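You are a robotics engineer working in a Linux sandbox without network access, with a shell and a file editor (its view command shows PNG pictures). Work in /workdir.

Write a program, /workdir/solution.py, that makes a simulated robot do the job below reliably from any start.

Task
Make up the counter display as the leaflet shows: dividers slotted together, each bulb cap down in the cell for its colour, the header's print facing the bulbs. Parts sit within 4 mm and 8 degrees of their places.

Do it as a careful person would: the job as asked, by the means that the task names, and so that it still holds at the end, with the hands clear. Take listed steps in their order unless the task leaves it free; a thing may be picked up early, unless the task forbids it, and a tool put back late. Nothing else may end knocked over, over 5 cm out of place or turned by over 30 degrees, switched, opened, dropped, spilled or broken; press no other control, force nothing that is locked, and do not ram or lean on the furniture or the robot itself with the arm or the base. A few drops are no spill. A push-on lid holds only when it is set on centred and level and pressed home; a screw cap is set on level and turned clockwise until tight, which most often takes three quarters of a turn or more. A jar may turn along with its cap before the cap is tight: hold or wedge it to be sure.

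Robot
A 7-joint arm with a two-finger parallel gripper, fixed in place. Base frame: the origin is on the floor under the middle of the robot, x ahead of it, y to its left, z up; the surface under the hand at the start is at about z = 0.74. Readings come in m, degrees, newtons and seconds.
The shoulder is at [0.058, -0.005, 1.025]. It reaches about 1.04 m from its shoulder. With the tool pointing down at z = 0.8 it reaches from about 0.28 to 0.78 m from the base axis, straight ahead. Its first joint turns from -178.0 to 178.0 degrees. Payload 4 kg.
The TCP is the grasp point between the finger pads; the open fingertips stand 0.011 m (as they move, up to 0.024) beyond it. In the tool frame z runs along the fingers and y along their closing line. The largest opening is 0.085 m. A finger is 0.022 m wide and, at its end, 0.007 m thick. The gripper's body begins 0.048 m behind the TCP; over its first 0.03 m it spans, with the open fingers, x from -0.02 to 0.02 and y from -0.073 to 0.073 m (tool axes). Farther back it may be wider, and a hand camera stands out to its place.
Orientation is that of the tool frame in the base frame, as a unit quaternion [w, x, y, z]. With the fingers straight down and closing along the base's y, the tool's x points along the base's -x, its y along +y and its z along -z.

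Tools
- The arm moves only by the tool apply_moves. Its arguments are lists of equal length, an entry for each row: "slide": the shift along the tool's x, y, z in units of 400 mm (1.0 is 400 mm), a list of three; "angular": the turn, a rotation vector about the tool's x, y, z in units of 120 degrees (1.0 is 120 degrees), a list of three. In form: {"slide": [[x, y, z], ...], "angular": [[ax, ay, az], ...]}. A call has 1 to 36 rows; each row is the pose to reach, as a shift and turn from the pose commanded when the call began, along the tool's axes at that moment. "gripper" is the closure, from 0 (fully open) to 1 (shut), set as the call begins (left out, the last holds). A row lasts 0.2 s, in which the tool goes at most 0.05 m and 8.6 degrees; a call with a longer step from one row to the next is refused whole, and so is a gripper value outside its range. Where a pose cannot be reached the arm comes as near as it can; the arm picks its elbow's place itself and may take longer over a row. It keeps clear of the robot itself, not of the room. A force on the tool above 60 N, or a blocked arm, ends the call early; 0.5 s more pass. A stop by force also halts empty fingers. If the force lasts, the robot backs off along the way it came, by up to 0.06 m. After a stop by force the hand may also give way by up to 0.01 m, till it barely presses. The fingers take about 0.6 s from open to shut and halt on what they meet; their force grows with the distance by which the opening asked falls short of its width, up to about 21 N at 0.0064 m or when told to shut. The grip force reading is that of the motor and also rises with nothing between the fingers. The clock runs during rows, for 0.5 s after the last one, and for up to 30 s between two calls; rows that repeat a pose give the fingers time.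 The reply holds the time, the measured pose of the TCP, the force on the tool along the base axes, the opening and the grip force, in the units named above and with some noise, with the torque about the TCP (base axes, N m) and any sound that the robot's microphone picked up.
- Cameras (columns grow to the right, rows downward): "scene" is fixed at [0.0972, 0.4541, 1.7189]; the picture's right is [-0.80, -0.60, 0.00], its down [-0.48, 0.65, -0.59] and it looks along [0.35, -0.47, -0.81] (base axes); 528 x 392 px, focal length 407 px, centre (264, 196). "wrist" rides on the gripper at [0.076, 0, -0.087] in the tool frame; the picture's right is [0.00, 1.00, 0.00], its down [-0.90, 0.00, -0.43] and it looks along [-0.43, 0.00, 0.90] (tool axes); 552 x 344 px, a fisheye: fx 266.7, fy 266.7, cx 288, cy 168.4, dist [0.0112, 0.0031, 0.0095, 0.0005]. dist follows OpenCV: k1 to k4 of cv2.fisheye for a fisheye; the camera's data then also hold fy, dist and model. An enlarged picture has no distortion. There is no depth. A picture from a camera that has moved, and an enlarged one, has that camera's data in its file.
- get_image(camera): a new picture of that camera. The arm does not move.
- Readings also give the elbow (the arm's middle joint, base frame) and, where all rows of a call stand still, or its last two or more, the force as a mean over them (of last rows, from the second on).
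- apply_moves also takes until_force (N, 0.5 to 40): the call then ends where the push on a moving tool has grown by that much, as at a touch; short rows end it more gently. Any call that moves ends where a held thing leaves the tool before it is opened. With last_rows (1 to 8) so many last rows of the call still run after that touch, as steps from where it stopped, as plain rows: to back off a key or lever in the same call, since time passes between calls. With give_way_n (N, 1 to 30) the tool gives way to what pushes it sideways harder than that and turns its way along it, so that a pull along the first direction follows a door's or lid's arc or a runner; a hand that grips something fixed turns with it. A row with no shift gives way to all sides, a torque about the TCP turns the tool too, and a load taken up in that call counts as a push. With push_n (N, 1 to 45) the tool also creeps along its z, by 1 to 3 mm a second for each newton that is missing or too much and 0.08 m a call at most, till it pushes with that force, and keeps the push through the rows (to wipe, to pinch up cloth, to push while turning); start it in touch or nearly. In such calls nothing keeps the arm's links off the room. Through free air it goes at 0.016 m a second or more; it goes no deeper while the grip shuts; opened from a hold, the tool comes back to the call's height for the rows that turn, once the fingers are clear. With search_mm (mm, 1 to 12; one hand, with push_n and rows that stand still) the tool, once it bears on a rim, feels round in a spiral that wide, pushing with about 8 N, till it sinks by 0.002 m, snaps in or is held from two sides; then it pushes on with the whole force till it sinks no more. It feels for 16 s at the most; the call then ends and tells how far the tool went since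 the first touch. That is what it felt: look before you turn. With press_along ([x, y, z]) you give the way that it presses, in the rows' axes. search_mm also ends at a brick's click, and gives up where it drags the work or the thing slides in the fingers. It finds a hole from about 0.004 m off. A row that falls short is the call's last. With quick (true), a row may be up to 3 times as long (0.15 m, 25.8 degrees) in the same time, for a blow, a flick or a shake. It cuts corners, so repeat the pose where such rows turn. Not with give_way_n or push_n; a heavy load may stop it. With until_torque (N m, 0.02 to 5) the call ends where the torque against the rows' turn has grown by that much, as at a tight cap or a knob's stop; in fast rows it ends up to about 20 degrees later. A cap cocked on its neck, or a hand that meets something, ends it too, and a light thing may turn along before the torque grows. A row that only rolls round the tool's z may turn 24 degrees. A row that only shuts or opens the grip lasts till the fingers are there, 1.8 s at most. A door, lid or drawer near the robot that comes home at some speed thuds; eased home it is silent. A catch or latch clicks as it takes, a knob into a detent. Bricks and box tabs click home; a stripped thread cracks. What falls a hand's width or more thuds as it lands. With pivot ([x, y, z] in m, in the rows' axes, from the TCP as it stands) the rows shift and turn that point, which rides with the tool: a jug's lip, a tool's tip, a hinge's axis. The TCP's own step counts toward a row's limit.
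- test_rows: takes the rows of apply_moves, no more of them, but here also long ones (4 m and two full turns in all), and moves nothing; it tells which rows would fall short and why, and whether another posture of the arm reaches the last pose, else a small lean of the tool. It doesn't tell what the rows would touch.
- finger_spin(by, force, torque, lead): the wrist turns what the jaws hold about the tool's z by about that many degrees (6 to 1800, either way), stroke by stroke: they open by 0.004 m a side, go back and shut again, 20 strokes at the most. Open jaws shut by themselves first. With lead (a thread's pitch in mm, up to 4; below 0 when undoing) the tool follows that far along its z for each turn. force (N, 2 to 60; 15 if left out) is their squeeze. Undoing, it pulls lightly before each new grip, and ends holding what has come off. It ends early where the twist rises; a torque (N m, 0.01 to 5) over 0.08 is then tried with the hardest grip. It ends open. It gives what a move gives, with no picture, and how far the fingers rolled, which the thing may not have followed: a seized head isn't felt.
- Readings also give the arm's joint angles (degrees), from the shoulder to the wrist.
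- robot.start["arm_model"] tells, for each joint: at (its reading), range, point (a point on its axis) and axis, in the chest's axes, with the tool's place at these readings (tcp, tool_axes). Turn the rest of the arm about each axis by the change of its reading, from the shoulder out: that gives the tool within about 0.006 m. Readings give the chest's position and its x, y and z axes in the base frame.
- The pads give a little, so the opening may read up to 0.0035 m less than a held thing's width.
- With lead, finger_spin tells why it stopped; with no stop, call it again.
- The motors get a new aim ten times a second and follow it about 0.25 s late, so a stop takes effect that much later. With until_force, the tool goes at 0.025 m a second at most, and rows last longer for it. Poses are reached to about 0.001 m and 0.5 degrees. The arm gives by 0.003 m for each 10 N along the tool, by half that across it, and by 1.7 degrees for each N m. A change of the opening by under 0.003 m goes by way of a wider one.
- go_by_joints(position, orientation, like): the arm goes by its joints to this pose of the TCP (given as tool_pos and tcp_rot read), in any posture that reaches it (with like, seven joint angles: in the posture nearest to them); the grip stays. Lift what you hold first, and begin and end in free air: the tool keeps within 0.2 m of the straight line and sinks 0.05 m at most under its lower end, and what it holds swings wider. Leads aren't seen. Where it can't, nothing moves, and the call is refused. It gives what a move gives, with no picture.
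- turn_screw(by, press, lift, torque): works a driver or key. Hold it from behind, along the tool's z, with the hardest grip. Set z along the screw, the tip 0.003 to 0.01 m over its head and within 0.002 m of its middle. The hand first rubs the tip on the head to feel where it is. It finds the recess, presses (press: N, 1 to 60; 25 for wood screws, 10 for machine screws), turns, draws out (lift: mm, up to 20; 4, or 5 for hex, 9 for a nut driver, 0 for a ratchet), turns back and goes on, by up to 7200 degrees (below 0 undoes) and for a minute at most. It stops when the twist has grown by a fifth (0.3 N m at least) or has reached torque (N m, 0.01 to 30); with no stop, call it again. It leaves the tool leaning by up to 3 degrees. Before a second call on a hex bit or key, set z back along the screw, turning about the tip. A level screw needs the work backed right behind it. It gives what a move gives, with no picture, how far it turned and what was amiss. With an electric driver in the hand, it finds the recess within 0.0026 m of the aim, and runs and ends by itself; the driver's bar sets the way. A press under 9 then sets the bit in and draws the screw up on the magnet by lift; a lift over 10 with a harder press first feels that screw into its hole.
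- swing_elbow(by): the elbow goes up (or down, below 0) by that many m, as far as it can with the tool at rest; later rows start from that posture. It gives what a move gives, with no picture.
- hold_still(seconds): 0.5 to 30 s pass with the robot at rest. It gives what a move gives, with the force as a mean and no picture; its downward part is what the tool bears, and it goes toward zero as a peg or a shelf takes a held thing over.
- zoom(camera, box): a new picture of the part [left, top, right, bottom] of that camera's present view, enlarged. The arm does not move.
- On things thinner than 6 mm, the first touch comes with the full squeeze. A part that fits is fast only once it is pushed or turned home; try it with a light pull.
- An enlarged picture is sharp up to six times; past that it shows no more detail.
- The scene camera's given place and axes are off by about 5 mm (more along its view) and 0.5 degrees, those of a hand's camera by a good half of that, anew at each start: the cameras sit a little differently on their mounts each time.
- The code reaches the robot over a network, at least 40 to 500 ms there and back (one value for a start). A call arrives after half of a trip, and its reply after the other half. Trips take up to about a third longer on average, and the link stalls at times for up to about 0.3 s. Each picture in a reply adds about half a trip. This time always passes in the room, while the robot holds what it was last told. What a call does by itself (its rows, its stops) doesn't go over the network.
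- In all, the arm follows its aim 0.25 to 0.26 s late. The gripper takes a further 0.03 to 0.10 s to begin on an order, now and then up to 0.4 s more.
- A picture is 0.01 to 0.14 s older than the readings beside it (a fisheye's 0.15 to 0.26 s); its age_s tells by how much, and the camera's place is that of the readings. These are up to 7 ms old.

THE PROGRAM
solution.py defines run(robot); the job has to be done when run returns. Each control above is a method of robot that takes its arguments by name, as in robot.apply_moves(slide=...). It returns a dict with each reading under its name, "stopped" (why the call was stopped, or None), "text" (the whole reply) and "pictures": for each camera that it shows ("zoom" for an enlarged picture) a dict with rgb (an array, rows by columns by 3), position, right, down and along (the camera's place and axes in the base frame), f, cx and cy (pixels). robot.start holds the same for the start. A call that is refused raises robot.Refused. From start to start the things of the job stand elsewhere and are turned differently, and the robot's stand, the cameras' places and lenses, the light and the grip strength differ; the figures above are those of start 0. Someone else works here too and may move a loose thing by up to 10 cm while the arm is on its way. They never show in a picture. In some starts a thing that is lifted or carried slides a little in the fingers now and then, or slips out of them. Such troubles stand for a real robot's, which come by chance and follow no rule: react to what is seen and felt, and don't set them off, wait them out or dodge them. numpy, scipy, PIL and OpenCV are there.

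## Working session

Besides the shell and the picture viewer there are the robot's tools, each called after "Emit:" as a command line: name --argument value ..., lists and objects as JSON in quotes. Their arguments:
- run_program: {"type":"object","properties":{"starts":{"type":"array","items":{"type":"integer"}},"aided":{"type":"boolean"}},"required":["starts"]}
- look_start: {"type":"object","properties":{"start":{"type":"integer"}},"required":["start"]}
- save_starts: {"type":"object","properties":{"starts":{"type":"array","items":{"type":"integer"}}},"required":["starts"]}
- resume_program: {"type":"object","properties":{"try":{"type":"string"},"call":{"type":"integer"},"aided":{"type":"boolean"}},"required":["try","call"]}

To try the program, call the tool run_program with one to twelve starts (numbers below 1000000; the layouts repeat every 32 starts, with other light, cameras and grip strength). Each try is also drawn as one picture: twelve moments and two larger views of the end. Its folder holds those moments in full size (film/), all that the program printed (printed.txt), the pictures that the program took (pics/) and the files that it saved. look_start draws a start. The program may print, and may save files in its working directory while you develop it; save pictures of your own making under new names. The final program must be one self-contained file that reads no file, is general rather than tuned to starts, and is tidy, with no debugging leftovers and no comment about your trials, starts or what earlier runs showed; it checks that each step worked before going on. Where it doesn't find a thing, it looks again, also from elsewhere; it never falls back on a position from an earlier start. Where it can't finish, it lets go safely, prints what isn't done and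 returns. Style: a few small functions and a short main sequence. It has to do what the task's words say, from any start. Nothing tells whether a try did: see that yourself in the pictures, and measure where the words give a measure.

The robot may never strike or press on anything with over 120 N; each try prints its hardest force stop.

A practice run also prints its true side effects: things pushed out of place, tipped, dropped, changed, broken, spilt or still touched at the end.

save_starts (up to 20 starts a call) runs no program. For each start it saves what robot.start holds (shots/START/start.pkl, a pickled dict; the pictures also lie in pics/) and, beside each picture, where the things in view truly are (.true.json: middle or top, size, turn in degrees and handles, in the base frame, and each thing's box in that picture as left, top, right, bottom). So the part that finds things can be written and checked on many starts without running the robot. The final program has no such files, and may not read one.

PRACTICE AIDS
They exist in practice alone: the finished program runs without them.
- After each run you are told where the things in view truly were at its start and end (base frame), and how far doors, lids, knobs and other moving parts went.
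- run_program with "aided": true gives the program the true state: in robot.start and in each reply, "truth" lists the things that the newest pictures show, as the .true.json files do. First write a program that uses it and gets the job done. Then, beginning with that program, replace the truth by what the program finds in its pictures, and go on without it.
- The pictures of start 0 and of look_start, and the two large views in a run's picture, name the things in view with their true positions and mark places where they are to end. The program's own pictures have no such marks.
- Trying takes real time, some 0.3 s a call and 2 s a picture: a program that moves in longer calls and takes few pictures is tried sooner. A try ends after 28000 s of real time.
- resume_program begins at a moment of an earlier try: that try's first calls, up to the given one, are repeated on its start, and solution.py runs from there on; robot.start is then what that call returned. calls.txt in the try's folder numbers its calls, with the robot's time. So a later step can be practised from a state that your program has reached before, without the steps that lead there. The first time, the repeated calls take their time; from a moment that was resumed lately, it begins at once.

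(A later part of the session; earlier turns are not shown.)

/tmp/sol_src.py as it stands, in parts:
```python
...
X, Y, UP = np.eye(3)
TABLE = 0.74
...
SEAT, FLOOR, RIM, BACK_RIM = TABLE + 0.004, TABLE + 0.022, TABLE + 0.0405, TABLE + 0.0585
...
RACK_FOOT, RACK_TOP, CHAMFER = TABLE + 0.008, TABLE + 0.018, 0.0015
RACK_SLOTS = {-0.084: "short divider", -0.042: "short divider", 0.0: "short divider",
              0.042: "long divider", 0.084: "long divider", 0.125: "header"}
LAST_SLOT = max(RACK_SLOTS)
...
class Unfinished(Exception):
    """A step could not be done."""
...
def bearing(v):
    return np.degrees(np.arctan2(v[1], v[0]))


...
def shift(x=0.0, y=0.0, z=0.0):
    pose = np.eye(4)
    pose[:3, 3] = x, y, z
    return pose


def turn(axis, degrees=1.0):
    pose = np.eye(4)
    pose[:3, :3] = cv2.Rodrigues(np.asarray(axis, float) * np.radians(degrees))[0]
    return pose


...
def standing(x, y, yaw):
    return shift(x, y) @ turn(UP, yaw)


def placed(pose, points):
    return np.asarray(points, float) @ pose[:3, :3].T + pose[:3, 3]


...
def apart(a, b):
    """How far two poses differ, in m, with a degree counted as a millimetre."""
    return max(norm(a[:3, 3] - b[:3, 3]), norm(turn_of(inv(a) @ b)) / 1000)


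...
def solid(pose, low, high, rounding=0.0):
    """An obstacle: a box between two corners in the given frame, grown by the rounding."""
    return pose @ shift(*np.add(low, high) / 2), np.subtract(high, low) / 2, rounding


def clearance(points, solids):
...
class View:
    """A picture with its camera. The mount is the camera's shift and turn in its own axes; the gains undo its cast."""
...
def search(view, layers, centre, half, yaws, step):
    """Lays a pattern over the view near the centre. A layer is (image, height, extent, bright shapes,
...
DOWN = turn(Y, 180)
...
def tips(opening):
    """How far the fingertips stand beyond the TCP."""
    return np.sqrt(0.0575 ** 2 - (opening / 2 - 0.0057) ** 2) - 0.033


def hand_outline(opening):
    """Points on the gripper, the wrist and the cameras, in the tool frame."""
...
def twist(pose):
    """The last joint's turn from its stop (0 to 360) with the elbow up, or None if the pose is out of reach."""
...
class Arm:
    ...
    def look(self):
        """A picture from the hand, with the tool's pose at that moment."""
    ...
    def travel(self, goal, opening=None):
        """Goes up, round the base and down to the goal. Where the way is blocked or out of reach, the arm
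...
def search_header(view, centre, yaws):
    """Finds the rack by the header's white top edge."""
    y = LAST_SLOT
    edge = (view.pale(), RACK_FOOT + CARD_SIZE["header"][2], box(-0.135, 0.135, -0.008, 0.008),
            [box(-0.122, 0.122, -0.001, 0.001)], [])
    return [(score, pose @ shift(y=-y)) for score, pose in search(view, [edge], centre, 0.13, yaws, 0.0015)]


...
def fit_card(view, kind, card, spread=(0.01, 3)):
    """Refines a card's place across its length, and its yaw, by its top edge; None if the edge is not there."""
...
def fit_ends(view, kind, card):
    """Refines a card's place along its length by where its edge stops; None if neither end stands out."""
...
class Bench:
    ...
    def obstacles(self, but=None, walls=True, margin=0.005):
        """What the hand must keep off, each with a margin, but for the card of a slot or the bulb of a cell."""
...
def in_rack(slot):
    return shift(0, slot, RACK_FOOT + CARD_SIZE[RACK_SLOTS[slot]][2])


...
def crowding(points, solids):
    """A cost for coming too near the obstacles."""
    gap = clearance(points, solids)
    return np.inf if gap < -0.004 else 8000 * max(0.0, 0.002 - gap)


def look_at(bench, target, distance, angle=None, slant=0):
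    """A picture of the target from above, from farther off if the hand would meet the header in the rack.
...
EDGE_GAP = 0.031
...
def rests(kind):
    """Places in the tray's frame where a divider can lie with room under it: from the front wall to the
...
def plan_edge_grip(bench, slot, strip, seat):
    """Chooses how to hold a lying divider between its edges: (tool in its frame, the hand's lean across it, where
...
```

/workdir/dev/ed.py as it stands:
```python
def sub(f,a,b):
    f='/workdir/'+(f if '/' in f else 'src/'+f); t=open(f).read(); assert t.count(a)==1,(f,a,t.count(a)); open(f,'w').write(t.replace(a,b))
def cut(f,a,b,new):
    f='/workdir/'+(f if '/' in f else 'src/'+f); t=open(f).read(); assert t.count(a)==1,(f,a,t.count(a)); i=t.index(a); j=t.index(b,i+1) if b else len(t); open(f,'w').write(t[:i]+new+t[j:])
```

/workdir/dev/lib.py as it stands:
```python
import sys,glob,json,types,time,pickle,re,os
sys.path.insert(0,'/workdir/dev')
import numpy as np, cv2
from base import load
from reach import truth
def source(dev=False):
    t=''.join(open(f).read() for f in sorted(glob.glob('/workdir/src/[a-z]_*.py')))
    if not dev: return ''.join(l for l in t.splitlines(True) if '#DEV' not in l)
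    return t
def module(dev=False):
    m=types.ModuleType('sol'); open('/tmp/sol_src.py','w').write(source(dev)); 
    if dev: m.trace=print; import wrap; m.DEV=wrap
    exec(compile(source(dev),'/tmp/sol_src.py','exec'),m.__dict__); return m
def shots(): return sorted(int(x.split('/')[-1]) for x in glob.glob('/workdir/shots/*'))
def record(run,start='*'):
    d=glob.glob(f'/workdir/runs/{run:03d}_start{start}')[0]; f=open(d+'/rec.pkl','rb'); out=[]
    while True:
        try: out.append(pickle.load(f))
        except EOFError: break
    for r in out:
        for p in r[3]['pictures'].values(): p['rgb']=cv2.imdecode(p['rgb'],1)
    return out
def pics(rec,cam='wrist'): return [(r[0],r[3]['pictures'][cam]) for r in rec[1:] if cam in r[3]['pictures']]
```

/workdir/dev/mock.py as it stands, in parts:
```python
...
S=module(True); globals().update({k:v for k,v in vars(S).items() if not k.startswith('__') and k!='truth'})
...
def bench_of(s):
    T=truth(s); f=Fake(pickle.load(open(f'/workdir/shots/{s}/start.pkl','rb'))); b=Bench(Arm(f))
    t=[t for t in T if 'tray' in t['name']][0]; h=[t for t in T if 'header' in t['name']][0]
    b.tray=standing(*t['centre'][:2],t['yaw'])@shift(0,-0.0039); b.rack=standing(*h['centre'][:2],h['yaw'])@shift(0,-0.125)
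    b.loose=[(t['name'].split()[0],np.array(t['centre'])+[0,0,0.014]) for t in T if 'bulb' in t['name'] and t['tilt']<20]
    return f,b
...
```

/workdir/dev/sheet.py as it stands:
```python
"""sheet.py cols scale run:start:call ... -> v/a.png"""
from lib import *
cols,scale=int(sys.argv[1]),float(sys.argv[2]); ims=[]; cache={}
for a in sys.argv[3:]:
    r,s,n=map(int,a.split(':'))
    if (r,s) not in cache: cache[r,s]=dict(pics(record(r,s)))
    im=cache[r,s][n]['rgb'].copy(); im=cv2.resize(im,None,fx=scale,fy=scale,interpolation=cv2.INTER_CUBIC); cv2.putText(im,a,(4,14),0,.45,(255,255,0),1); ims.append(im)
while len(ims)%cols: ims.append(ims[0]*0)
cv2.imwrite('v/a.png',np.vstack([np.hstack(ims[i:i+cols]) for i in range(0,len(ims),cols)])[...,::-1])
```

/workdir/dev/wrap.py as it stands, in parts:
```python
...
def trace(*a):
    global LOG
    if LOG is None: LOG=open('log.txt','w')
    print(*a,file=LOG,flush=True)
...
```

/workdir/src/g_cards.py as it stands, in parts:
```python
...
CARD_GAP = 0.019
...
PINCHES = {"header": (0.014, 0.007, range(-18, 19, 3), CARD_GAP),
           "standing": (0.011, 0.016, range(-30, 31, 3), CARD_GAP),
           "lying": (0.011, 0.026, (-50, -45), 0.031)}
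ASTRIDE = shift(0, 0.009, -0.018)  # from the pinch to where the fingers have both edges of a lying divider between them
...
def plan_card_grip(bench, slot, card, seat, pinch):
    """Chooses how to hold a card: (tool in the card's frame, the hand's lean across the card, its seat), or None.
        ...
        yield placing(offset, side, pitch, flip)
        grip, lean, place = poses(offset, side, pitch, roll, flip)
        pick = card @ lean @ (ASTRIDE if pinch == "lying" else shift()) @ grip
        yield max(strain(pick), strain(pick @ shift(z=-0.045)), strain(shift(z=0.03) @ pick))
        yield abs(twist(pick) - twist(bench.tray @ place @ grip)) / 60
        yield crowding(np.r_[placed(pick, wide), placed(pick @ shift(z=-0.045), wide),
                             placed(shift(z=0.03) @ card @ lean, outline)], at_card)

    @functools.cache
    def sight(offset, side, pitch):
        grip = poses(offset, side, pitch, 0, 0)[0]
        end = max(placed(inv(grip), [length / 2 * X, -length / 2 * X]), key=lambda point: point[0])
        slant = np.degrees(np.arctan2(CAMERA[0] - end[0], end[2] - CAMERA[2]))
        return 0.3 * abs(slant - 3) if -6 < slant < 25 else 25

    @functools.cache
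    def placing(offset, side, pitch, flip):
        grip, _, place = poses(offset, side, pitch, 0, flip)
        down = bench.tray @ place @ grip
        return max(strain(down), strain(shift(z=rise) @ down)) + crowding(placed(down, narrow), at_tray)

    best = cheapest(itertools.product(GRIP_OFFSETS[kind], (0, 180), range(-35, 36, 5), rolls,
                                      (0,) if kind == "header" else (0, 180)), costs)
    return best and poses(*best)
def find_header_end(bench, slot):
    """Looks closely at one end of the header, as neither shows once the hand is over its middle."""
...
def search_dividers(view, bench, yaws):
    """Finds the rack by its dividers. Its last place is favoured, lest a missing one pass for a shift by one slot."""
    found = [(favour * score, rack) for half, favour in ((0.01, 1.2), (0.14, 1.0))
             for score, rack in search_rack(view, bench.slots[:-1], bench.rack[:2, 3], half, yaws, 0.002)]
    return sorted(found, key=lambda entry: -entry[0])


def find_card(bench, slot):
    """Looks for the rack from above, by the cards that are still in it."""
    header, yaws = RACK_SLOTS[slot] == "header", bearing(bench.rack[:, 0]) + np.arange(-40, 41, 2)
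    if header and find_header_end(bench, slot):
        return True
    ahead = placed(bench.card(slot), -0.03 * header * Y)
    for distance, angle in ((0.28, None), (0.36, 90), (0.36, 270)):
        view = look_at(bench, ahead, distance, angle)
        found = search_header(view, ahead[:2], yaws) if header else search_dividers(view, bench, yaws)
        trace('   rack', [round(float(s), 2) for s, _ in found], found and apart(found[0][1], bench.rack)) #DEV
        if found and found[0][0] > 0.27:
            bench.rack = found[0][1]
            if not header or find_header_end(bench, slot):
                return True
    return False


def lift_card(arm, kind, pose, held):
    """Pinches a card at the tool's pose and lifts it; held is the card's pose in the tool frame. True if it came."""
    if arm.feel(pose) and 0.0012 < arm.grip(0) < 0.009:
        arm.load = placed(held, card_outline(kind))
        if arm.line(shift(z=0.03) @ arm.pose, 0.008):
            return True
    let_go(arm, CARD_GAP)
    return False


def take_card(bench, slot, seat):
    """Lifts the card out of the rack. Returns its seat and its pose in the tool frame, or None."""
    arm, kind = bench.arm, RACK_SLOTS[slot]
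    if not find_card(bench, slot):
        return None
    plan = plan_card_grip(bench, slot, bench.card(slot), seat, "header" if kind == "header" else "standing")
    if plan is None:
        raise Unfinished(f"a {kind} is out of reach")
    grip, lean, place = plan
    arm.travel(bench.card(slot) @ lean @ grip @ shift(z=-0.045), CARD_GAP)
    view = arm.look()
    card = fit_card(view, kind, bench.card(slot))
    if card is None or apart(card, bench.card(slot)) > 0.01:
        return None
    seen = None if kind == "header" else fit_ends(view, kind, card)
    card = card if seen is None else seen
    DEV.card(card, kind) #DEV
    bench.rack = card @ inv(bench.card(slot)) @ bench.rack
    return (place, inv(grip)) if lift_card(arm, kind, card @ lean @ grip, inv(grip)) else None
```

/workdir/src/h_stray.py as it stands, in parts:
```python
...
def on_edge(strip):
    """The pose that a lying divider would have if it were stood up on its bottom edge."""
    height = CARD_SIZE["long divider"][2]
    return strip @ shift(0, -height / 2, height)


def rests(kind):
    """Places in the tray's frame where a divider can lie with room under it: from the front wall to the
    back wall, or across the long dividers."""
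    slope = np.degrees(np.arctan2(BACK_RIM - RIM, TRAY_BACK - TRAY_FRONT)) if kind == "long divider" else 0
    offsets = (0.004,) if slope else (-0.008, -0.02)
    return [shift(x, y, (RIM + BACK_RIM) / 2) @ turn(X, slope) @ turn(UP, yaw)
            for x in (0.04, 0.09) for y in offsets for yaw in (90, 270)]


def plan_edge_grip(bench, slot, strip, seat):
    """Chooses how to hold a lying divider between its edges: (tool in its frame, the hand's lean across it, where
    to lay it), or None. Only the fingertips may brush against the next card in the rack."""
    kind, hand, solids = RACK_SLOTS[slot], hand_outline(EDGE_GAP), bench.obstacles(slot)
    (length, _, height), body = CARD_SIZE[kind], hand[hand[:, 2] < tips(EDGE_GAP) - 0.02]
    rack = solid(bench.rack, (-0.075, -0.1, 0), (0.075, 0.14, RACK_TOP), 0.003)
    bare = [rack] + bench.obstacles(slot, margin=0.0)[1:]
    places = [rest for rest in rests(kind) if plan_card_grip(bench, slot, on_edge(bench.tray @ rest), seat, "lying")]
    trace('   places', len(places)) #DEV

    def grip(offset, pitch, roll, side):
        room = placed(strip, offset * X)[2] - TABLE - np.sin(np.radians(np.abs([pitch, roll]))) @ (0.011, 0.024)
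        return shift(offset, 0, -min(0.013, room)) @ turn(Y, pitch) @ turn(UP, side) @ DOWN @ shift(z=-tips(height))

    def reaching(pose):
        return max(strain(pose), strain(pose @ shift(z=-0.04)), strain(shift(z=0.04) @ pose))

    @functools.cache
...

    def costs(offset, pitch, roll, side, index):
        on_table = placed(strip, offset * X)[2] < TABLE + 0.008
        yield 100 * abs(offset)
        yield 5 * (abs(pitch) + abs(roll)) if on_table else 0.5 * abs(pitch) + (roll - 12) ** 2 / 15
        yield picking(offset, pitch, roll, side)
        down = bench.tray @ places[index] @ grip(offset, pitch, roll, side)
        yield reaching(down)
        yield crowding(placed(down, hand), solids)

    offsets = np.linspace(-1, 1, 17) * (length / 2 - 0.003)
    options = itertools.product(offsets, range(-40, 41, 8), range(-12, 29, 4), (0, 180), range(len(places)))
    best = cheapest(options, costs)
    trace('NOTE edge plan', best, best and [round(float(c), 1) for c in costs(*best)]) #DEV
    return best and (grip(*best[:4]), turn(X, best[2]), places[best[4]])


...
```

```bash
cd /workdir && awk '/test drop/{c++} c>=2' runs/059_start1032/log.txt | grep -v "^  #" | sed -E 's/np.float(32|64)//g' | cut -c1-230 | head -20; for s in 1025 1006; do sed -n '/test drop/,$p' runs/059_start$s/log.txt | grep -B1 "  rack\|card fit" | head -6| cut -c1-60; done; cat dev/mock.py | head -50; python dev/sheet.py 3 0.85 59:1025:33 59:1025:35 59:1032:89
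```

```text
NOTE test drop long divider 0.001
NOTE card slipped
   stray 0.69830114 [0.5668 0.4228 0.742 ]
   strip none 2.960595e-17
NOTE higher look 0.24000000000000002
NOTE higher look 0.25
NOTE higher look 0.26
NOTE higher look 0.27
NOTE higher look 0.28
NOTE higher look 0.29000000000000004
   strip fit [-0.0003  0.0027  0.0144  0.4324  1.2826 -0.0946] [0.9167 0.7917 1.     0.75  ] [(0.013737112), (0.5140234)]
NOTE strip 0.73 [0.568 0.425 0.756] top toward -18 slope 0.4
   TRUE strip err mm [ 0.1  0.9 -2.4] {'name': 'long divider', 'centre': [0.569, 0.425, 0.754], 'size': [0.254, 0.003, 0.026], 'yaw': -108.0, 'tilt': 110, 'foot_top_z': [0.748, 0.759]}
GRIP ((0.05199999999999996), 180, 0, -45, 0) 31.495862311007162
GRIP ((-0.052000000000000005), 0, 0, -45, 0) 31.17138368248753
GRIP ((0.05199999999999996), 180, 0, -45, 0) 31.49333738035065
GRIP ((-0.052000000000000005), 0, 5, -45, 0) 34.84938696186326
   places 4
NOTE edge plan None None
  #33 get_image {'camera': 'wrist'} t=None p=None F=None T=N
   rack [0.5, 0.42, 0.15, 0.12] 0.002
--
  #35 get_image {'camera': 'wrist'} t=None p=None F=None T=N
   card fit [0. 0.] 0 30
--
  #37 get_image {'camera': 'wrist'} t=None p=None F=None T=N
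   rack [0.62, 0.51, 0.17, 0.17] 0.004472135954999583
--
  #39 get_image {'camera': 'wrist'} t=None p=None F=None T=N
   card fit [0. 0.] 0 28
--
"""Plans offline on true layouts: reach, grips and travel paths, with a kinematic stand-in for the robot."""
from lib import *
from scipy.spatial.transform import Rotation as Rot
S=module(True); globals().update({k:v for k,v in vars(S).items() if not k.startswith('__') and k!='truth'})
class Fake:
    def __init__(s,start):
        s.start=start; s.P=shift(*start['tool_pos']); s.P[:3,:3]=Rot.from_quat(np.roll(start['tcp_rot'],-1)).as_matrix(); s.w=0.085; s.j=start['joint angles'][6]+180; s.bad=[]; s.rows=0
    def apply_moves(s,slide,angular,gripper=None,**kw):
        assert len(slide)<=36; last=np.eye(4)
        if gripper is not None: assert 0<=gripper<=1; s.w=0.085*(1-gripper)
        for a,b in zip(slide,angular):
            T=shift(*np.array(a)*.4)@turn(b,120); d=inv(last)@T; last=T; s.rows+=1
            assert norm(d[:3,3])<=0.05 and norm(turn_of(d))<=8.6,(norm(d[:3,3]),norm(turn_of(d)))
            tw=twist(s.P@T)
            if tw is None: s.bad.append('reach')
            else:
                s.j+=wrap(tw-s.j)
                if not -12<s.j<372: s.bad.append('twist%d'%s.j)
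        s.P=s.P@last
        return dict(tool_pos=s.P[:3,3],tcp_rot=np.roll(Rot.from_matrix(s.P[:3,:3]).as_quat(),1),gripper_width=s.w,stopped=None,force=[0,0,0],torque=[0,0,0],**{'joint angles':[0]*6+[s.j-180]})
def bench_of(s):
    T=truth(s); f=Fake(pickle.load(open(f'/workdir/shots/{s}/start.pkl','rb'))); b=Bench(Arm(f))
    t=[t for t in T if 'tray' in t['name']][0]; h=[t for t in T if 'header' in t['name']][0]
    b.tray=standing(*t['centre'][:2],t['yaw'])@shift(0,-0.0039); b.rack=standing(*h['centre'][:2],h['yaw'])@shift(0,-0.125)
    b.loose=[(t['name'].split()[0],np.array(t['centre'])+[0,0,0.014]) for t in T if 'bulb' in t['name'] and t['tilt']<20]
    return f,b
if __name__=='__main__':
  for s in map(int,sys.argv[1:]):
    f,b=bench_of(s); L=[]; S.trace=lambda *a:L.append(a); t0=time.time(); top=0.788
    for slot,seat in ((0.042,shift(0,.031,top)),(0.084,shift(0,-.031,top)),(0.0,shift(-CELL,0,top)@turn(UP,90)),(-.042,shift(0,0,top)@turn(UP,90)),(-.084,shift(CELL,0,top)@turn(UP,90)),(0.125,shift(0,HEADER_SLOT,0.894))):
        try: grip,lean,place=plan_card_grip(b,slot,b.card(slot),seat,"header" if slot>0.1 else "standing")
        except Unfinished as e: print('  ',e); b.slots.remove(slot); continue
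        pick=b.card(slot)@lean@grip; a=b.arm; a.load=np.zeros((0,3))
        a.travel(viewpoint(b.card(slot)[:3,3],0.27,np.clip(twist(pick),25,335))); a.travel(pick@shift(z=-.045),CARD_GAP); a.line(pick); a.line(shift(z=.03)@pick); a.load=placed(inv(grip),card_outline(RACK_SLOTS[slot])); a.travel(shift(z=0.07)@b.tray@place@grip)
        b.slots.remove(slot); b.seated.append(card_solid(RACK_SLOTS[slot],seat,0))
    print(s,' | '.join('%d,%d,p%d,r%d:%d'%(l[1][0]*1000,l[1][1],l[1][2],l[1][3],l[2]) for l in L if l[0]=='GRIP'),sorted(set(f.bad))[:3],f.rows,'%.0fs'%(time.time()-t0))
```

```bash
cd /workdir && cat > /tmp/dbg.py <<'E'
import sys; sys.path.insert(0,'/workdir/dev')
from mock import *
f,b=bench_of(8); S.trace=lambda *a:None
print(b.tray[:2,3],b.rack[:2,3],bearing(b.rack[:,0]))
b.tray=standing(.546,.126,-85)@shift(0,-.0037); b.rack=standing(.588,.42,-108)@shift(0,-.125); b.loose=[]
b.slots.remove(0.042); b.seated.append(("long divider",shift(0,.031,.788)))
strip=shift(.568,.425,.756)@turn(UP,-108)
slot=0.084; kind=RACK_SLOTS[slot]; hand=hand_outline(EDGE_GAP); solids=b.obstacles(slot); body=hand[hand[:,2]<tips(EDGE_GAP)-.02]
rack = solid(b.rack, (-0.075, -0.1, 0), (0.075, 0.14, RACK_TOP), 0.003); bare=[rack]+b.obstacles(slot,margin=0.0)[1:]
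print(placed(inv(b.rack),strip[:3,3]))
def grip(offset,pitch,roll,side):
    room = placed(strip, offset * X)[2] - TABLE - np.sin(np.radians(np.abs([pitch, roll]))) @ (0.011, 0.024)
    return shift(offset, 0, -min(0.013, room)) @ turn(Y, pitch) @ turn(UP, side) @ DOWN @ shift(z=-tips(.026))
for off in (-.124,0.109,.124,.13):
  for side in (0,180):
    for roll in (4,12,20,28):
      row=[]
      for pitch in np.sign(off)*np.array([0,8,16,24,32,40]):
        p=strip@turn(X,roll)@grip(off,pitch,roll,side)
        row.append('%s %5.1f %5.1f'%('R' if twist(p) is None else ' ',1000*clearance(placed(p,hand),bare),1000*clearance(np.r_[placed(p,body),placed(p@shift(z=-.03),body)],solids[1:])))
      if side==0 or off==.124: print(off,side,roll,' |'.join(row))
E
python /tmp/dbg.py
```

```text
[0.5421 0.1257] [0.4675 0.4585] -107.0
[0.0014 0.1044 0.756 ]
-0.124 0 4 R  -1.1  -6.1 |R  -1.1  -6.1 |R  -0.8  -5.8 |R  -0.4  -3.1 |R  -0.1   1.1 |R   0.4   5.2
-0.124 0 12 R  -1.2  -6.2 |R  -1.1  -6.2 |R  -0.7  -5.6 |R  -0.3  -2.1 |R  -0.7   1.6 |R  -1.1   5.5
-0.124 0 20 R  -1.1  -6.1 |R  -1.2  -6.2 |R  -1.2  -5.5 |R  -1.2  -1.1 |R  -0.9   3.1 |R  -1.1   6.5
-0.124 0 28    -1.2  -6.2 |R  -1.2  -4.8 |R  -0.8  -3.4 |R   0.0   0.2 |R   0.8   5.4 |R   1.5   8.2
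0.109 0 4    -1.1  -6.1 |   -1.1  -6.1 |   -1.0  -6.0 |   -1.1  -6.1 |   -1.2  -6.2 |   -1.0  -5.9
0.109 0 12    -1.2  -6.2 |   -1.2  -6.2 |   -1.2  -6.1 |R  -1.2  -5.9 |   -1.0  -6.0 |   -1.1  -5.6
0.109 0 20    -1.1  -6.1 |   -1.2  -6.2 |R  -1.2  -6.2 |R  -1.2  -6.0 |   -1.1  -6.1 |   -1.1  -4.5
0.109 0 28    -1.2  -6.2 |   -1.2  -5.4 |   -1.2  -5.1 |   -1.2  -3.6 |   -0.6  -2.6 |   -0.7   1.0
0.124 0 4    -1.1  -6.1 |   -0.9  -5.9 |    0.1  -4.4 |   -0.0  -2.0 |    0.5  -1.3 |   -2.0  -5.0
0.124 0 12    -1.2  -6.2 |   -1.1  -5.8 |   -0.5  -5.3 |R  -0.1   0.3 |   -0.7   4.3 |   -1.1   1.8
0.124 0 20    -1.1  -6.1 |   -1.0  -6.1 |R  -1.1  -4.0 |   -1.2   1.8 |   -0.9   5.9 |   -0.2   5.5
0.124 0 28    -1.2  -6.2 |   -1.2  -4.8 |   -0.1  -3.4 |    1.1   2.8 |    1.5   7.7 |    2.2   4.0
0.124 180 4    -1.1  -6.1 |   -0.9  -5.9 |    0.1  -4.4 |   -0.0  -2.4 |    0.5  -0.4 |   -2.0  -5.0
0.124 180 12    -1.2  -6.2 |   -1.1  -5.8 |   -0.5  -5.3 |R  -0.1   0.3 |   -0.7   4.3 |   -1.1  -4.0
0.124 180 20    -1.1  -6.1 |   -1.0  -6.1 |R  -1.1  -4.0 |   -1.2   1.8 |   -0.9   5.9 |   -1.6  -4.6
0.124 180 28    -1.2  -6.2 |   -1.2  -4.8 |   -0.1  -3.4 |    1.1   2.8 |    1.5   3.1 |   -2.7  -5.7
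0.13 0 4    -0.8  -5.8 |   -0.1  -5.1 |    0.9  -2.3 |    1.0  -2.0 |    0.8  -1.9 |   -2.4  -5.4
0.13 0 12    -1.2  -6.2 |    0.1  -5.2 |    0.4   0.7 |R   0.5   6.0 |    0.3   1.7 |    0.4  -2.6
0.13 0 20    -1.1  -6.1 |   -0.4  -5.0 |R  -0.2   0.9 |   -0.5   7.8 |    0.3   8.0 |    1.3   1.7
0.13 0 28    -1.2  -6.2 |   -1.2  -4.5 |    0.2   1.2 |    1.6   8.7 |    2.9  11.4 |    4.2   4.0
```

```bash
cd /workdir && cat >> /tmp/dbg.py <<'E'
print('--- down')
for pitch,roll in ((24,20),(32,12),(32,20),(32,28),(40,28)):
  for side in (0,180):
    row=[]
    for rest in rests(kind):
        d=b.tray@rest@grip(.124,pitch,roll,side); p=strip@turn(X,roll)@grip(.124,pitch,roll,side)
        row.append('%s %5.1f'%([None if twist(q) is None else round(twist(q)) for q in (d,d@shift(z=-.04),shift(z=.04)@d)],1000*clearance(placed(d,hand),solids)))
    print(pitch,roll,side,[None if twist(q) is None else round(twist(q)) for q in (p,p@shift(z=-.04),shift(z=.04)@p)],' | '.join(row))
print(plan_edge_grip(b,slot,strip,shift(0,-.031,.788)) is not None, plan_edge_grip(b,slot,strip@turn(UP,180),shift(0,-.031,.788)) is not None)
E
python /tmp/dbg.py | sed -n '/--- down/,$p'
```

```text
--- down
24 20 0 [38, None, None] [None, None, None]  11.0 | [None, None, None]  10.0 | [None, None, None]  11.0 | [None, None, None]  10.0
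24 20 180 [218, None, None] [None, None, None]  11.0 | [None, None, None]  10.0 | [None, None, None]  11.0 | [None, None, None]  10.0
32 12 0 [355, 347, 337] [None, None, None]  11.7 | [None, None, None]  10.7 | [None, None, None]  11.7 | [None, None, None]  10.7
32 12 180 [175, 167, 157] [None, None, None]  11.7 | [None, None, None]  10.7 | [None, None, None]  11.7 | [None, None, None]  10.7
32 20 0 [26, 23, 18] [None, None, None]  12.2 | [None, None, None]  11.3 | [None, None, None]  12.2 | [None, None, None]  11.3
32 20 180 [206, 203, 198] [None, None, None]  12.2 | [None, None, None]  11.3 | [None, None, None]  12.2 | [None, None, None]  11.3
32 28 0 [44, 44, 44] [None, None, None]  13.3 | [None, None, None]  12.4 | [None, None, None]  13.3 | [None, None, None]  12.4
32 28 180 [224, 224, 224] [None, None, None]  13.3 | [None, None, None]  12.4 | [None, None, None]  13.3 | [None, None, None]  12.4
40 28 0 [40, 40, 37] [None, None, None]  15.4 | [None, None, None]  14.5 | [None, None, None]  15.4 | [None, None, None]  14.5
40 28 180 [220, 220, 217] [None, None, None]  15.4 | [None, None, None]  14.5 | [None, None, None]  15.4 | [None, None, None]  14.5
True False
```

```bash
cd /workdir && cat > dev/t_stray2.py <<'E'
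from mock import *
from multiprocessing import Pool
top=0.788
def job(s):
    f,b=bench_of(s); row=[]; t0=time.time()
    b.slots.remove(0.042); b.seated.append(("long divider",shift(0,.031,top)))
    for y,flip in ((0.102,0),(0.106,0),(0.104,180)):
        L=[]; S.trace=lambda *a:L.append(a)
        strip=b.rack@shift(0,y,0.756)@turn(UP,flip)
        p=plan_edge_grip(b,0.084,strip,shift(0,-.031,top)); g=L[-1]
        row.append('NONE' if p is None else '%d p%d r%d:%d'%(g[1][0]*1000,g[1][1],g[1][2],sum(g[2])))
    return '%d '%s+' | '.join(row)+' %.0fs'%(time.time()-t0)
if __name__=='__main__':
    with Pool(2) as p:
        R=p.map(job,range(32)); print('\n'.join(R)); print([sum('NONE' in r.split('|')[k] for r in R) for k in range(3)])
E
OMP_NUM_THREADS=1 OPENBLAS_NUM_THREADS=1 timeout 560 python dev/t_stray2.py
```

```text
0 -124 p-16 r28:64 | 124 p16 r16:91 | NONE 17s
1 124 p8 r28:78 | 124 p24 r4:85 | -124 p-24 r0:90 14s
2 124 p16 r28:64 | 124 p16 r16:91 | NONE 15s
3 124 p24 r28:41 | 124 p32 r8:37 | -124 p-32 r4:67 20s
4 124 p24 r28:61 | 124 p24 r28:86 | NONE 18s
5 124 p24 r20:56 | 124 p24 r16:60 | -124 p-32 r24:101 17s
6 124 p8 r28:78 | 124 p16 r16:91 | NONE 16s
7 -124 p-32 r24:40 | -124 p-32 r12:37 | -124 p-32 r12:47 15s
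8 124 p16 r28:64 | NONE | NONE 17s
9 -124 p-8 r28:78 | 124 p16 r16:91 | NONE 17s
10 124 p32 r24:40 | 124 p32 r12:37 | -124 p-32 r12:47 22s
11 -124 p-24 r28:41 | -124 p-24 r16:60 | -124 p-24 r4:73 18s
12 124 p24 r16:57 | 124 p24 r16:60 | -124 p-24 r4:73 16s
13 124 p32 r8:52 | 124 p32 r8:37 | -124 p-32 r-8:73 16s
14 124 p32 r24:40 | 124 p32 r12:37 | -124 p-32 r-8:73 19s
15 -124 p-24 r28:41 | 124 p24 r16:60 | -124 p-24 r4:78 17s
16 124 p32 r24:40 | 124 p32 r12:37 | -124 p-32 r-4:60 22s
17 -124 p0 r28:92 | NONE | NONE 19s
18 -124 p-24 r28:41 | -124 p-24 r28:68 | -124 p-24 r4:73 23s
19 124 p32 r24:40 | 124 p32 r12:37 | -124 p-40 r24:59 24s
20 124 p32 r24:40 | 124 p32 r12:37 | -124 p-32 r12:47 24s
21 124 p32 r24:40 | 124 p32 r12:37 | -124 p-32 r4:54 21s
22 -124 p-24 r28:41 | 124 p32 r12:37 | -124 p-32 r8:47 24s
23 124 p24 r20:56 | 124 p24 r16:60 | -124 p-24 r4:73 16s
24 124 p24 r28:41 | 124 p24 r16:60 | -124 p-24 r4:74 14s
25 124 p24 r16:58 | 124 p24 r16:60 | -124 p-32 r24:54 16s
26 124 p32 r24:40 | 124 p32 r12:37 | -124 p-32 r-12:91 15s
27 124 p24 r16:73 | 124 p24 r16:76 | -124 p-32 r4:69 23s
28 124 p16 r28:64 | 124 p24 r8:66 | -124 p-24 r4:78 25s
29 124 p0 r28:92 | 124 p16 r16:91 | NONE 18s
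30 124 p32 r24:40 | 124 p32 r12:37 | -124 p-32 r8:47 22s
31 -124 p-24 r28:41 | 124 p24 r16:60 | -124 p-24 r4:97 17s
[0, 2, 8]
```

```bash
cd /workdir && python - <<'E'
import sys; sys.path.insert(0,'dev')
from ed import sub,cut
sub('h_stray.py','range(-12, 29, 4)','range(-28, 29, 4)')
E
cat > /tmp/dbg2.py <<'E'
import sys; sys.path.insert(0,'/workdir/dev')
import t_stray2 as T
from multiprocessing import Pool
S=T.S; old=S.rests
def more(kind):
    return [r@S.turn(S.UP,d) for r in old(kind)[:2] for d in (0,-25,25)]
def job(a):
    S.rests=more if a[1] else old
    return a[1],T.job(a[0])
with Pool(2) as p:
    for r in p.map(job,[(s,k) for s in (0,2,4,6,8,9,17,29) for k in (0,1)]): print(*r)
E
OMP_NUM_THREADS=1 OPENBLAS_NUM_THREADS=1 timeout 560 python /tmp/dbg2.py
```

```text
0 0 -124 p-16 r28:64 | 124 p16 r16:91 | 124 p8 r-24:169 25s
1 0 -124 p-16 r28:64 | 124 p16 r16:91 | -124 p-24 r24:109 24s
0 2 124 p16 r28:64 | 124 p16 r16:91 | -124 p-8 r-24:169 19s
1 2 124 p16 r28:64 | 124 p32 r8:86 | -124 p-32 r-4:107 21s
0 4 124 p24 r28:61 | 124 p24 r28:86 | -124 p-24 r-20:163 22s
1 4 124 p24 r28:61 | 124 p24 r28:86 | -124 p-24 r-20:163 25s
0 6 124 p8 r28:78 | 124 p16 r16:91 | -124 p-8 r-24:169 21s
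1 6 124 p8 r28:78 | 124 p16 r16:91 | -124 p-8 r-24:169 24s
0 8 124 p16 r28:64 | NONE | -124 p-16 r-28:185 22s
1 8 124 p16 r28:64 | 124 p24 r28:99 | -124 p-24 r-28:176 23s
0 9 -124 p-8 r28:78 | 124 p16 r16:91 | -124 p-8 r-24:169 20s
1 9 -124 p-8 r28:78 | 124 p16 r16:91 | -124 p-24 r-12:145 23s
0 17 -124 p0 r28:92 | NONE | 108 p32 r-28:227 26s
1 17 -124 p-32 r28:62 | -124 p-32 r28:79 | -124 p-32 r28:78 24s
0 29 124 p0 r28:92 | 124 p16 r16:91 | -124 p-8 r-24:169 21s
1 29 124 p0 r28:92 | 124 p16 r16:91 | -124 p-8 r-24:169 23s
```

```bash
cd /workdir && python - <<'E'
import sys; sys.path.insert(0,'dev')
from ed import sub,cut
sub('h_stray.py','''    return [shift(x, y, (RIM + BACK_RIM) / 2) @ turn(X, slope) @ turn(UP, yaw)
            for x in (0.04, 0.09) for y in offsets for yaw in (90, 270)]
''','''    return [shift(x, y, (RIM + BACK_RIM) / 2) @ turn(X, slope) @ turn(UP, yaw + skew)
            for x, skew in ((0.04, 0), (0.09, 0), (0.04, -20), (0.04, 20)) for y in offsets for yaw in (90, 270)]
''')
sub('h_stray.py','''    bare = [rack] + bench.obstacles(slot, margin=0.0)[1:]
    places = [rest for rest in rests(kind) if plan_card_grip(bench, slot, on_edge(bench.tray @ rest), seat, "lying")]
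    trace('   places', len(places)) #DEV
''','''    bare, places = [rack] + bench.obstacles(slot, margin=0.0)[1:], rests(kind)
''')
sub('h_stray.py','''    def costs(offset, pitch, roll, side, index):
        on_table = placed(strip, offset * X)[2] < TABLE + 0.008
        yield 100 * abs(offset)
''','''    @functools.cache
    def standing_up(index):
        return 0 if plan_card_grip(bench, slot, on_edge(bench.tray @ places[index]), seat, "lying") else np.inf

    def costs(offset, pitch, roll, side, index):
        yield 100 * abs(offset) + 60 * abs(places[index][0, 0])
        on_table = placed(strip, offset * X)[2] < TABLE + 0.008
''')
sub('h_stray.py','''        yield crowding(placed(down, hand), solids)
''','''        yield crowding(placed(down, hand), solids)
        yield standing_up(index)
''')
cut('g_cards.py','def find_card','def lift_card','''def spot_divider(view, kind, card):
    """Refines the pose of a divider in the rack. After a slip it may stand in the trough to either side of its slot."""
    for guess in (card, card @ shift(y=-0.021), card @ shift(y=0.021)):
        seen = fit_card(view, kind, guess)
        if seen is not None and apart(seen, guess) < 0.012:
            return seen
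    return card


def find_card(bench, slot):
    """Looks for the rack from above, by the cards that are still in it. Returns the card's pose, or None."""
    header, yaws = slot == LAST_SLOT, bearing(bench.rack[:, 0]) + np.arange(-40, 41, 2)
    if header and find_header_end(bench, slot):
        return bench.card(slot)
    ahead = placed(bench.card(slot), -0.03 * header * Y)
    for distance, angle in ((0.28, None), (0.36, 90), (0.36, 270)):
        view = look_at(bench, ahead, distance, angle)
        found = search_header(view, ahead[:2], yaws) if header else search_dividers(view, bench, yaws)
        trace('   rack', [round(float(s), 2) for s, _ in found], found and apart(found[0][1], bench.rack)) #DEV
        if found and found[0][0] > 0.27:
            bench.rack = found[0][1]
            if not header:
                return spot_divider(view, RACK_SLOTS[slot], bench.card(slot))
            if find_header_end(bench, slot):
                return bench.card(slot)
    return None


''')
cut('g_cards.py','def take_card',None,'''def take_card(bench, slot, seat):
    """Lifts the card out of the rack. Returns its seat and its pose in the tool frame, or None."""
    arm, kind, found = bench.arm, RACK_SLOTS[slot], find_card(bench, slot)
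    if found is None:
        return None
    trace('   from slot', (placed(inv(bench.card(slot)), found[:3, 3]) * 1000).round(1)) #DEV
    plan = plan_card_grip(bench, slot, found, seat, "header" if kind == "header" else "standing")
    if plan is None:
        raise Unfinished(f"a {kind} is out of reach")
    grip, lean, place = plan
    arm.travel(found @ lean @ grip @ shift(z=-0.045), CARD_GAP)
    view = arm.look()
    card = fit_card(view, kind, found)
    if card is None or apart(card, found) > 0.01:
        return None
    seen = None if kind == "header" else fit_ends(view, kind, card)
    card = card if seen is None else seen
    DEV.card(card, kind) #DEV
    return (place, inv(grip)) if lift_card(arm, kind, card @ lean @ grip, inv(grip)) else None
''')
E
cat > dev/t_spotdiv.py <<'E'
from lib import *
from multiprocessing import Pool
cv2.setNumThreads(1)
m=module()
def job(d):
    L=open(d).read(); r,s=map(int,re.search(r'(\d+)_start(\d+)',d).groups()); out=[]
    k=re.search(r'TRAY \[.*?\] \S+ \[(.*?)\](?: \[(.*?)\])?',L)
    if not k or not k[2]: return out
    mount,gains=np.array(k[1].split(),float),np.array(k[2].split(),float)
    R={x[0]:x for x in record(r,s)}; lines=L.split('\n'); done=0
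    T0=[t for x in R.values() for t in x[3].get('truth') or [] if 'header' in t['name']]
    if not T0: return out
    order=[0.042,0.084,0.0,-0.042,-0.084]; head=T0[0]
    for a,b in zip(lines,lines[1:]):
        if 'seated ends' in b: done+=1
        if 'not seated' in b: done-=1
        if 'get_image' in a and b.startswith('   rack') and done<5:
            n=int(re.search(r'#(\d+)',a)[1]); q=R[n][3]; T=q.get('truth') or []
            head=([t for t in T if 'header' in t['name']] or [head])[0]
            slot=order[done]; kind=m.RACK_SLOTS[slot]
            rng=np.random.default_rng(n)
            rack=m.standing(*head['centre'][:2],head['yaw'])@m.shift(0,-0.1235)
            card=rack@m.in_rack(slot)@m.standing(*rng.uniform(-.002,.002,2),rng.uniform(-1,1))
            D=[t for t in T if t['name']==kind and np.linalg.norm((np.array(t['centre'])-card[:3,3])[:2])<0.036]
            seen=m.spot_divider(m.View(q['pictures']['wrist'],mount,gains),kind,card)
            t=D[0] if D else None
            err=None if t is None else (m.placed(m.inv(seen),t['centre'])[1]*1000, (t['yaw']-m.bearing(seen[:,0])+90)%180-90)
            out.append((f'{r}:{s}:{n}',seen is card,t and t['tilt'],t and round(m.placed(m.inv(card),t['centre'])[1]*1000),round(m.placed(m.inv(card),seen[:3,3])[1]*1000),err and np.round(err,1)))
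    return out
if __name__=='__main__':
    with Pool(2) as p: R=sum(p.map(job,[d for d in sorted(glob.glob('/workdir/runs/*/log.txt')) if int(d.split('/')[-2][:3])>=44]),[])
    N=[r for r in R if r[2] is not None and r[2]<3 and abs(r[3])<6]
    E=np.array([r[5] for r in N]); print(len(R),len(N),'unrefined',sum(r[1] for r in N),'err mean',E.mean(0),'sd',E.std(0),'max',np.abs(E).max(0))
    for r in R:
        if r not in N if False else not any(r is x for x in N) or np.abs(r[5]).max()>2.8: print(r)
E
OMP_NUM_THREADS=1 OPENBLAS_NUM_THREADS=1 timeout 560 python dev/t_spotdiv.py | sed 's/array//' | head -70
```

```text
394 361 unrefined 0 err mean [ 0.2715 -0.0532] sd [0.9556 0.3396] max [3.1 1.2]
('47:161:125', False, 9, 0, -2, ([3. , 0.1]))
('48:151:92', False, 0, 1, -2, ([3., 0.]))
('49:164:96', False, 6, -1, -2, ([ 0.8, -0.4]))
('57:1025:35', False, None, None, -25, None)
('57:1025:49', False, None, None, -26, None)
('57:1025:63', False, None, None, -28, None)
('57:1025:77', False, None, None, -26, None)
('57:1025:91', False, None, None, -27, None)
('57:1025:105', False, None, None, -28, None)
('57:1025:119', False, None, None, -26, None)
('57:1026:190', False, 0, -5, -8, ([3.1, 0.2]))
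('57:1028:229', False, 0, -7, -7, ([ 0.8, -0.2]))
('57:1030:87', False, None, None, -13, None)
('57:1030:106', False, None, None, -2, None)
('57:1030:109', False, None, None, -12, None)
('57:1030:128', False, None, None, -3, None)
('57:1030:131', False, None, None, -11, None)
('59:1006:37', False, 0, -23, -22, ([-0.8, -0.1]))
('59:1006:57', False, 0, -22, -23, ([ 0.8, -0.1]))
('59:1006:78', False, 0, -24, -25, ([ 1.2, -0.2]))
('59:1006:99', False, 0, -23, -23, ([0.6, 0.3]))
('59:1006:120', False, 0, -20, -21, ([ 0.8, -0.2]))
('59:1006:141', False, 0, -24, -25, ([0.4, 0.3]))
('59:1006:162', False, 0, -21, -20, ([-0.8, -0.4]))
('59:1025:33', False, 0, -21, -21, ([-0. , -0.4]))
('59:1025:47', False, 0, -21, -22, ([ 0.1, -0.4]))
('59:1025:61', False, 0, -22, -22, ([-0.1, -0.5]))
('59:1025:75', False, 0, -19, -19, ([ 0. , -0.5]))
('59:1025:89', False, 0, -22, -22, ([-0.1, -0.4]))
('59:1025:103', False, 0, -19, -19, ([-0.2, -0.4]))
('59:1025:117', False, 0, -19, -19, ([ 0. , -0.4]))
('59:1029:34', False, 0, -6, -9, ([2.7, 0.3]))
('59:1029:118', False, 9, -3, -5, ([3. , 0.3]))
('59:1031:174', False, 0, -6, -8, ([ 2.4, -0.5]))
('59:1035:105', False, 0, -6, -6, ([ 0.8, -0.5]))
```

```bash
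cd /workdir && python - <<'E'
import sys; sys.path.insert(0,'dev')
from ed import sub,cut
sub('g_cards.py','''           "lying": (0.011''','''           "out of its slot": (0.011, 0.016, range(-30, 31, 3), 0.011),
           "lying": (0.011''')
sub('g_cards.py','''    plan = plan_card_grip(bench, slot, found, seat, "header" if kind == "header" else "standing")
''','''    in_slot = apart(found, bench.card(slot)) < 0.007
    pinch = "header" if kind == "header" else "standing" if in_slot else "out of its slot"
    plan = plan_card_grip(bench, slot, found, seat, pinch)
''')
sub('g_cards.py','''shift(z=-0.045), CARD_GAP)
    view = arm.look()''','''shift(z=-0.045), PINCHES[pinch][3])
    view = arm.look()''')
sub('g_cards.py','''    DEV.card(card, kind) #DEV
''','''    DEV.card(card, kind) #DEV
    if in_slot:
        bench.rack = card @ inv(bench.card(slot)) @ bench.rack
''')
E
python build.py dev/x_drop3.py
```

```text
1643 lines
```

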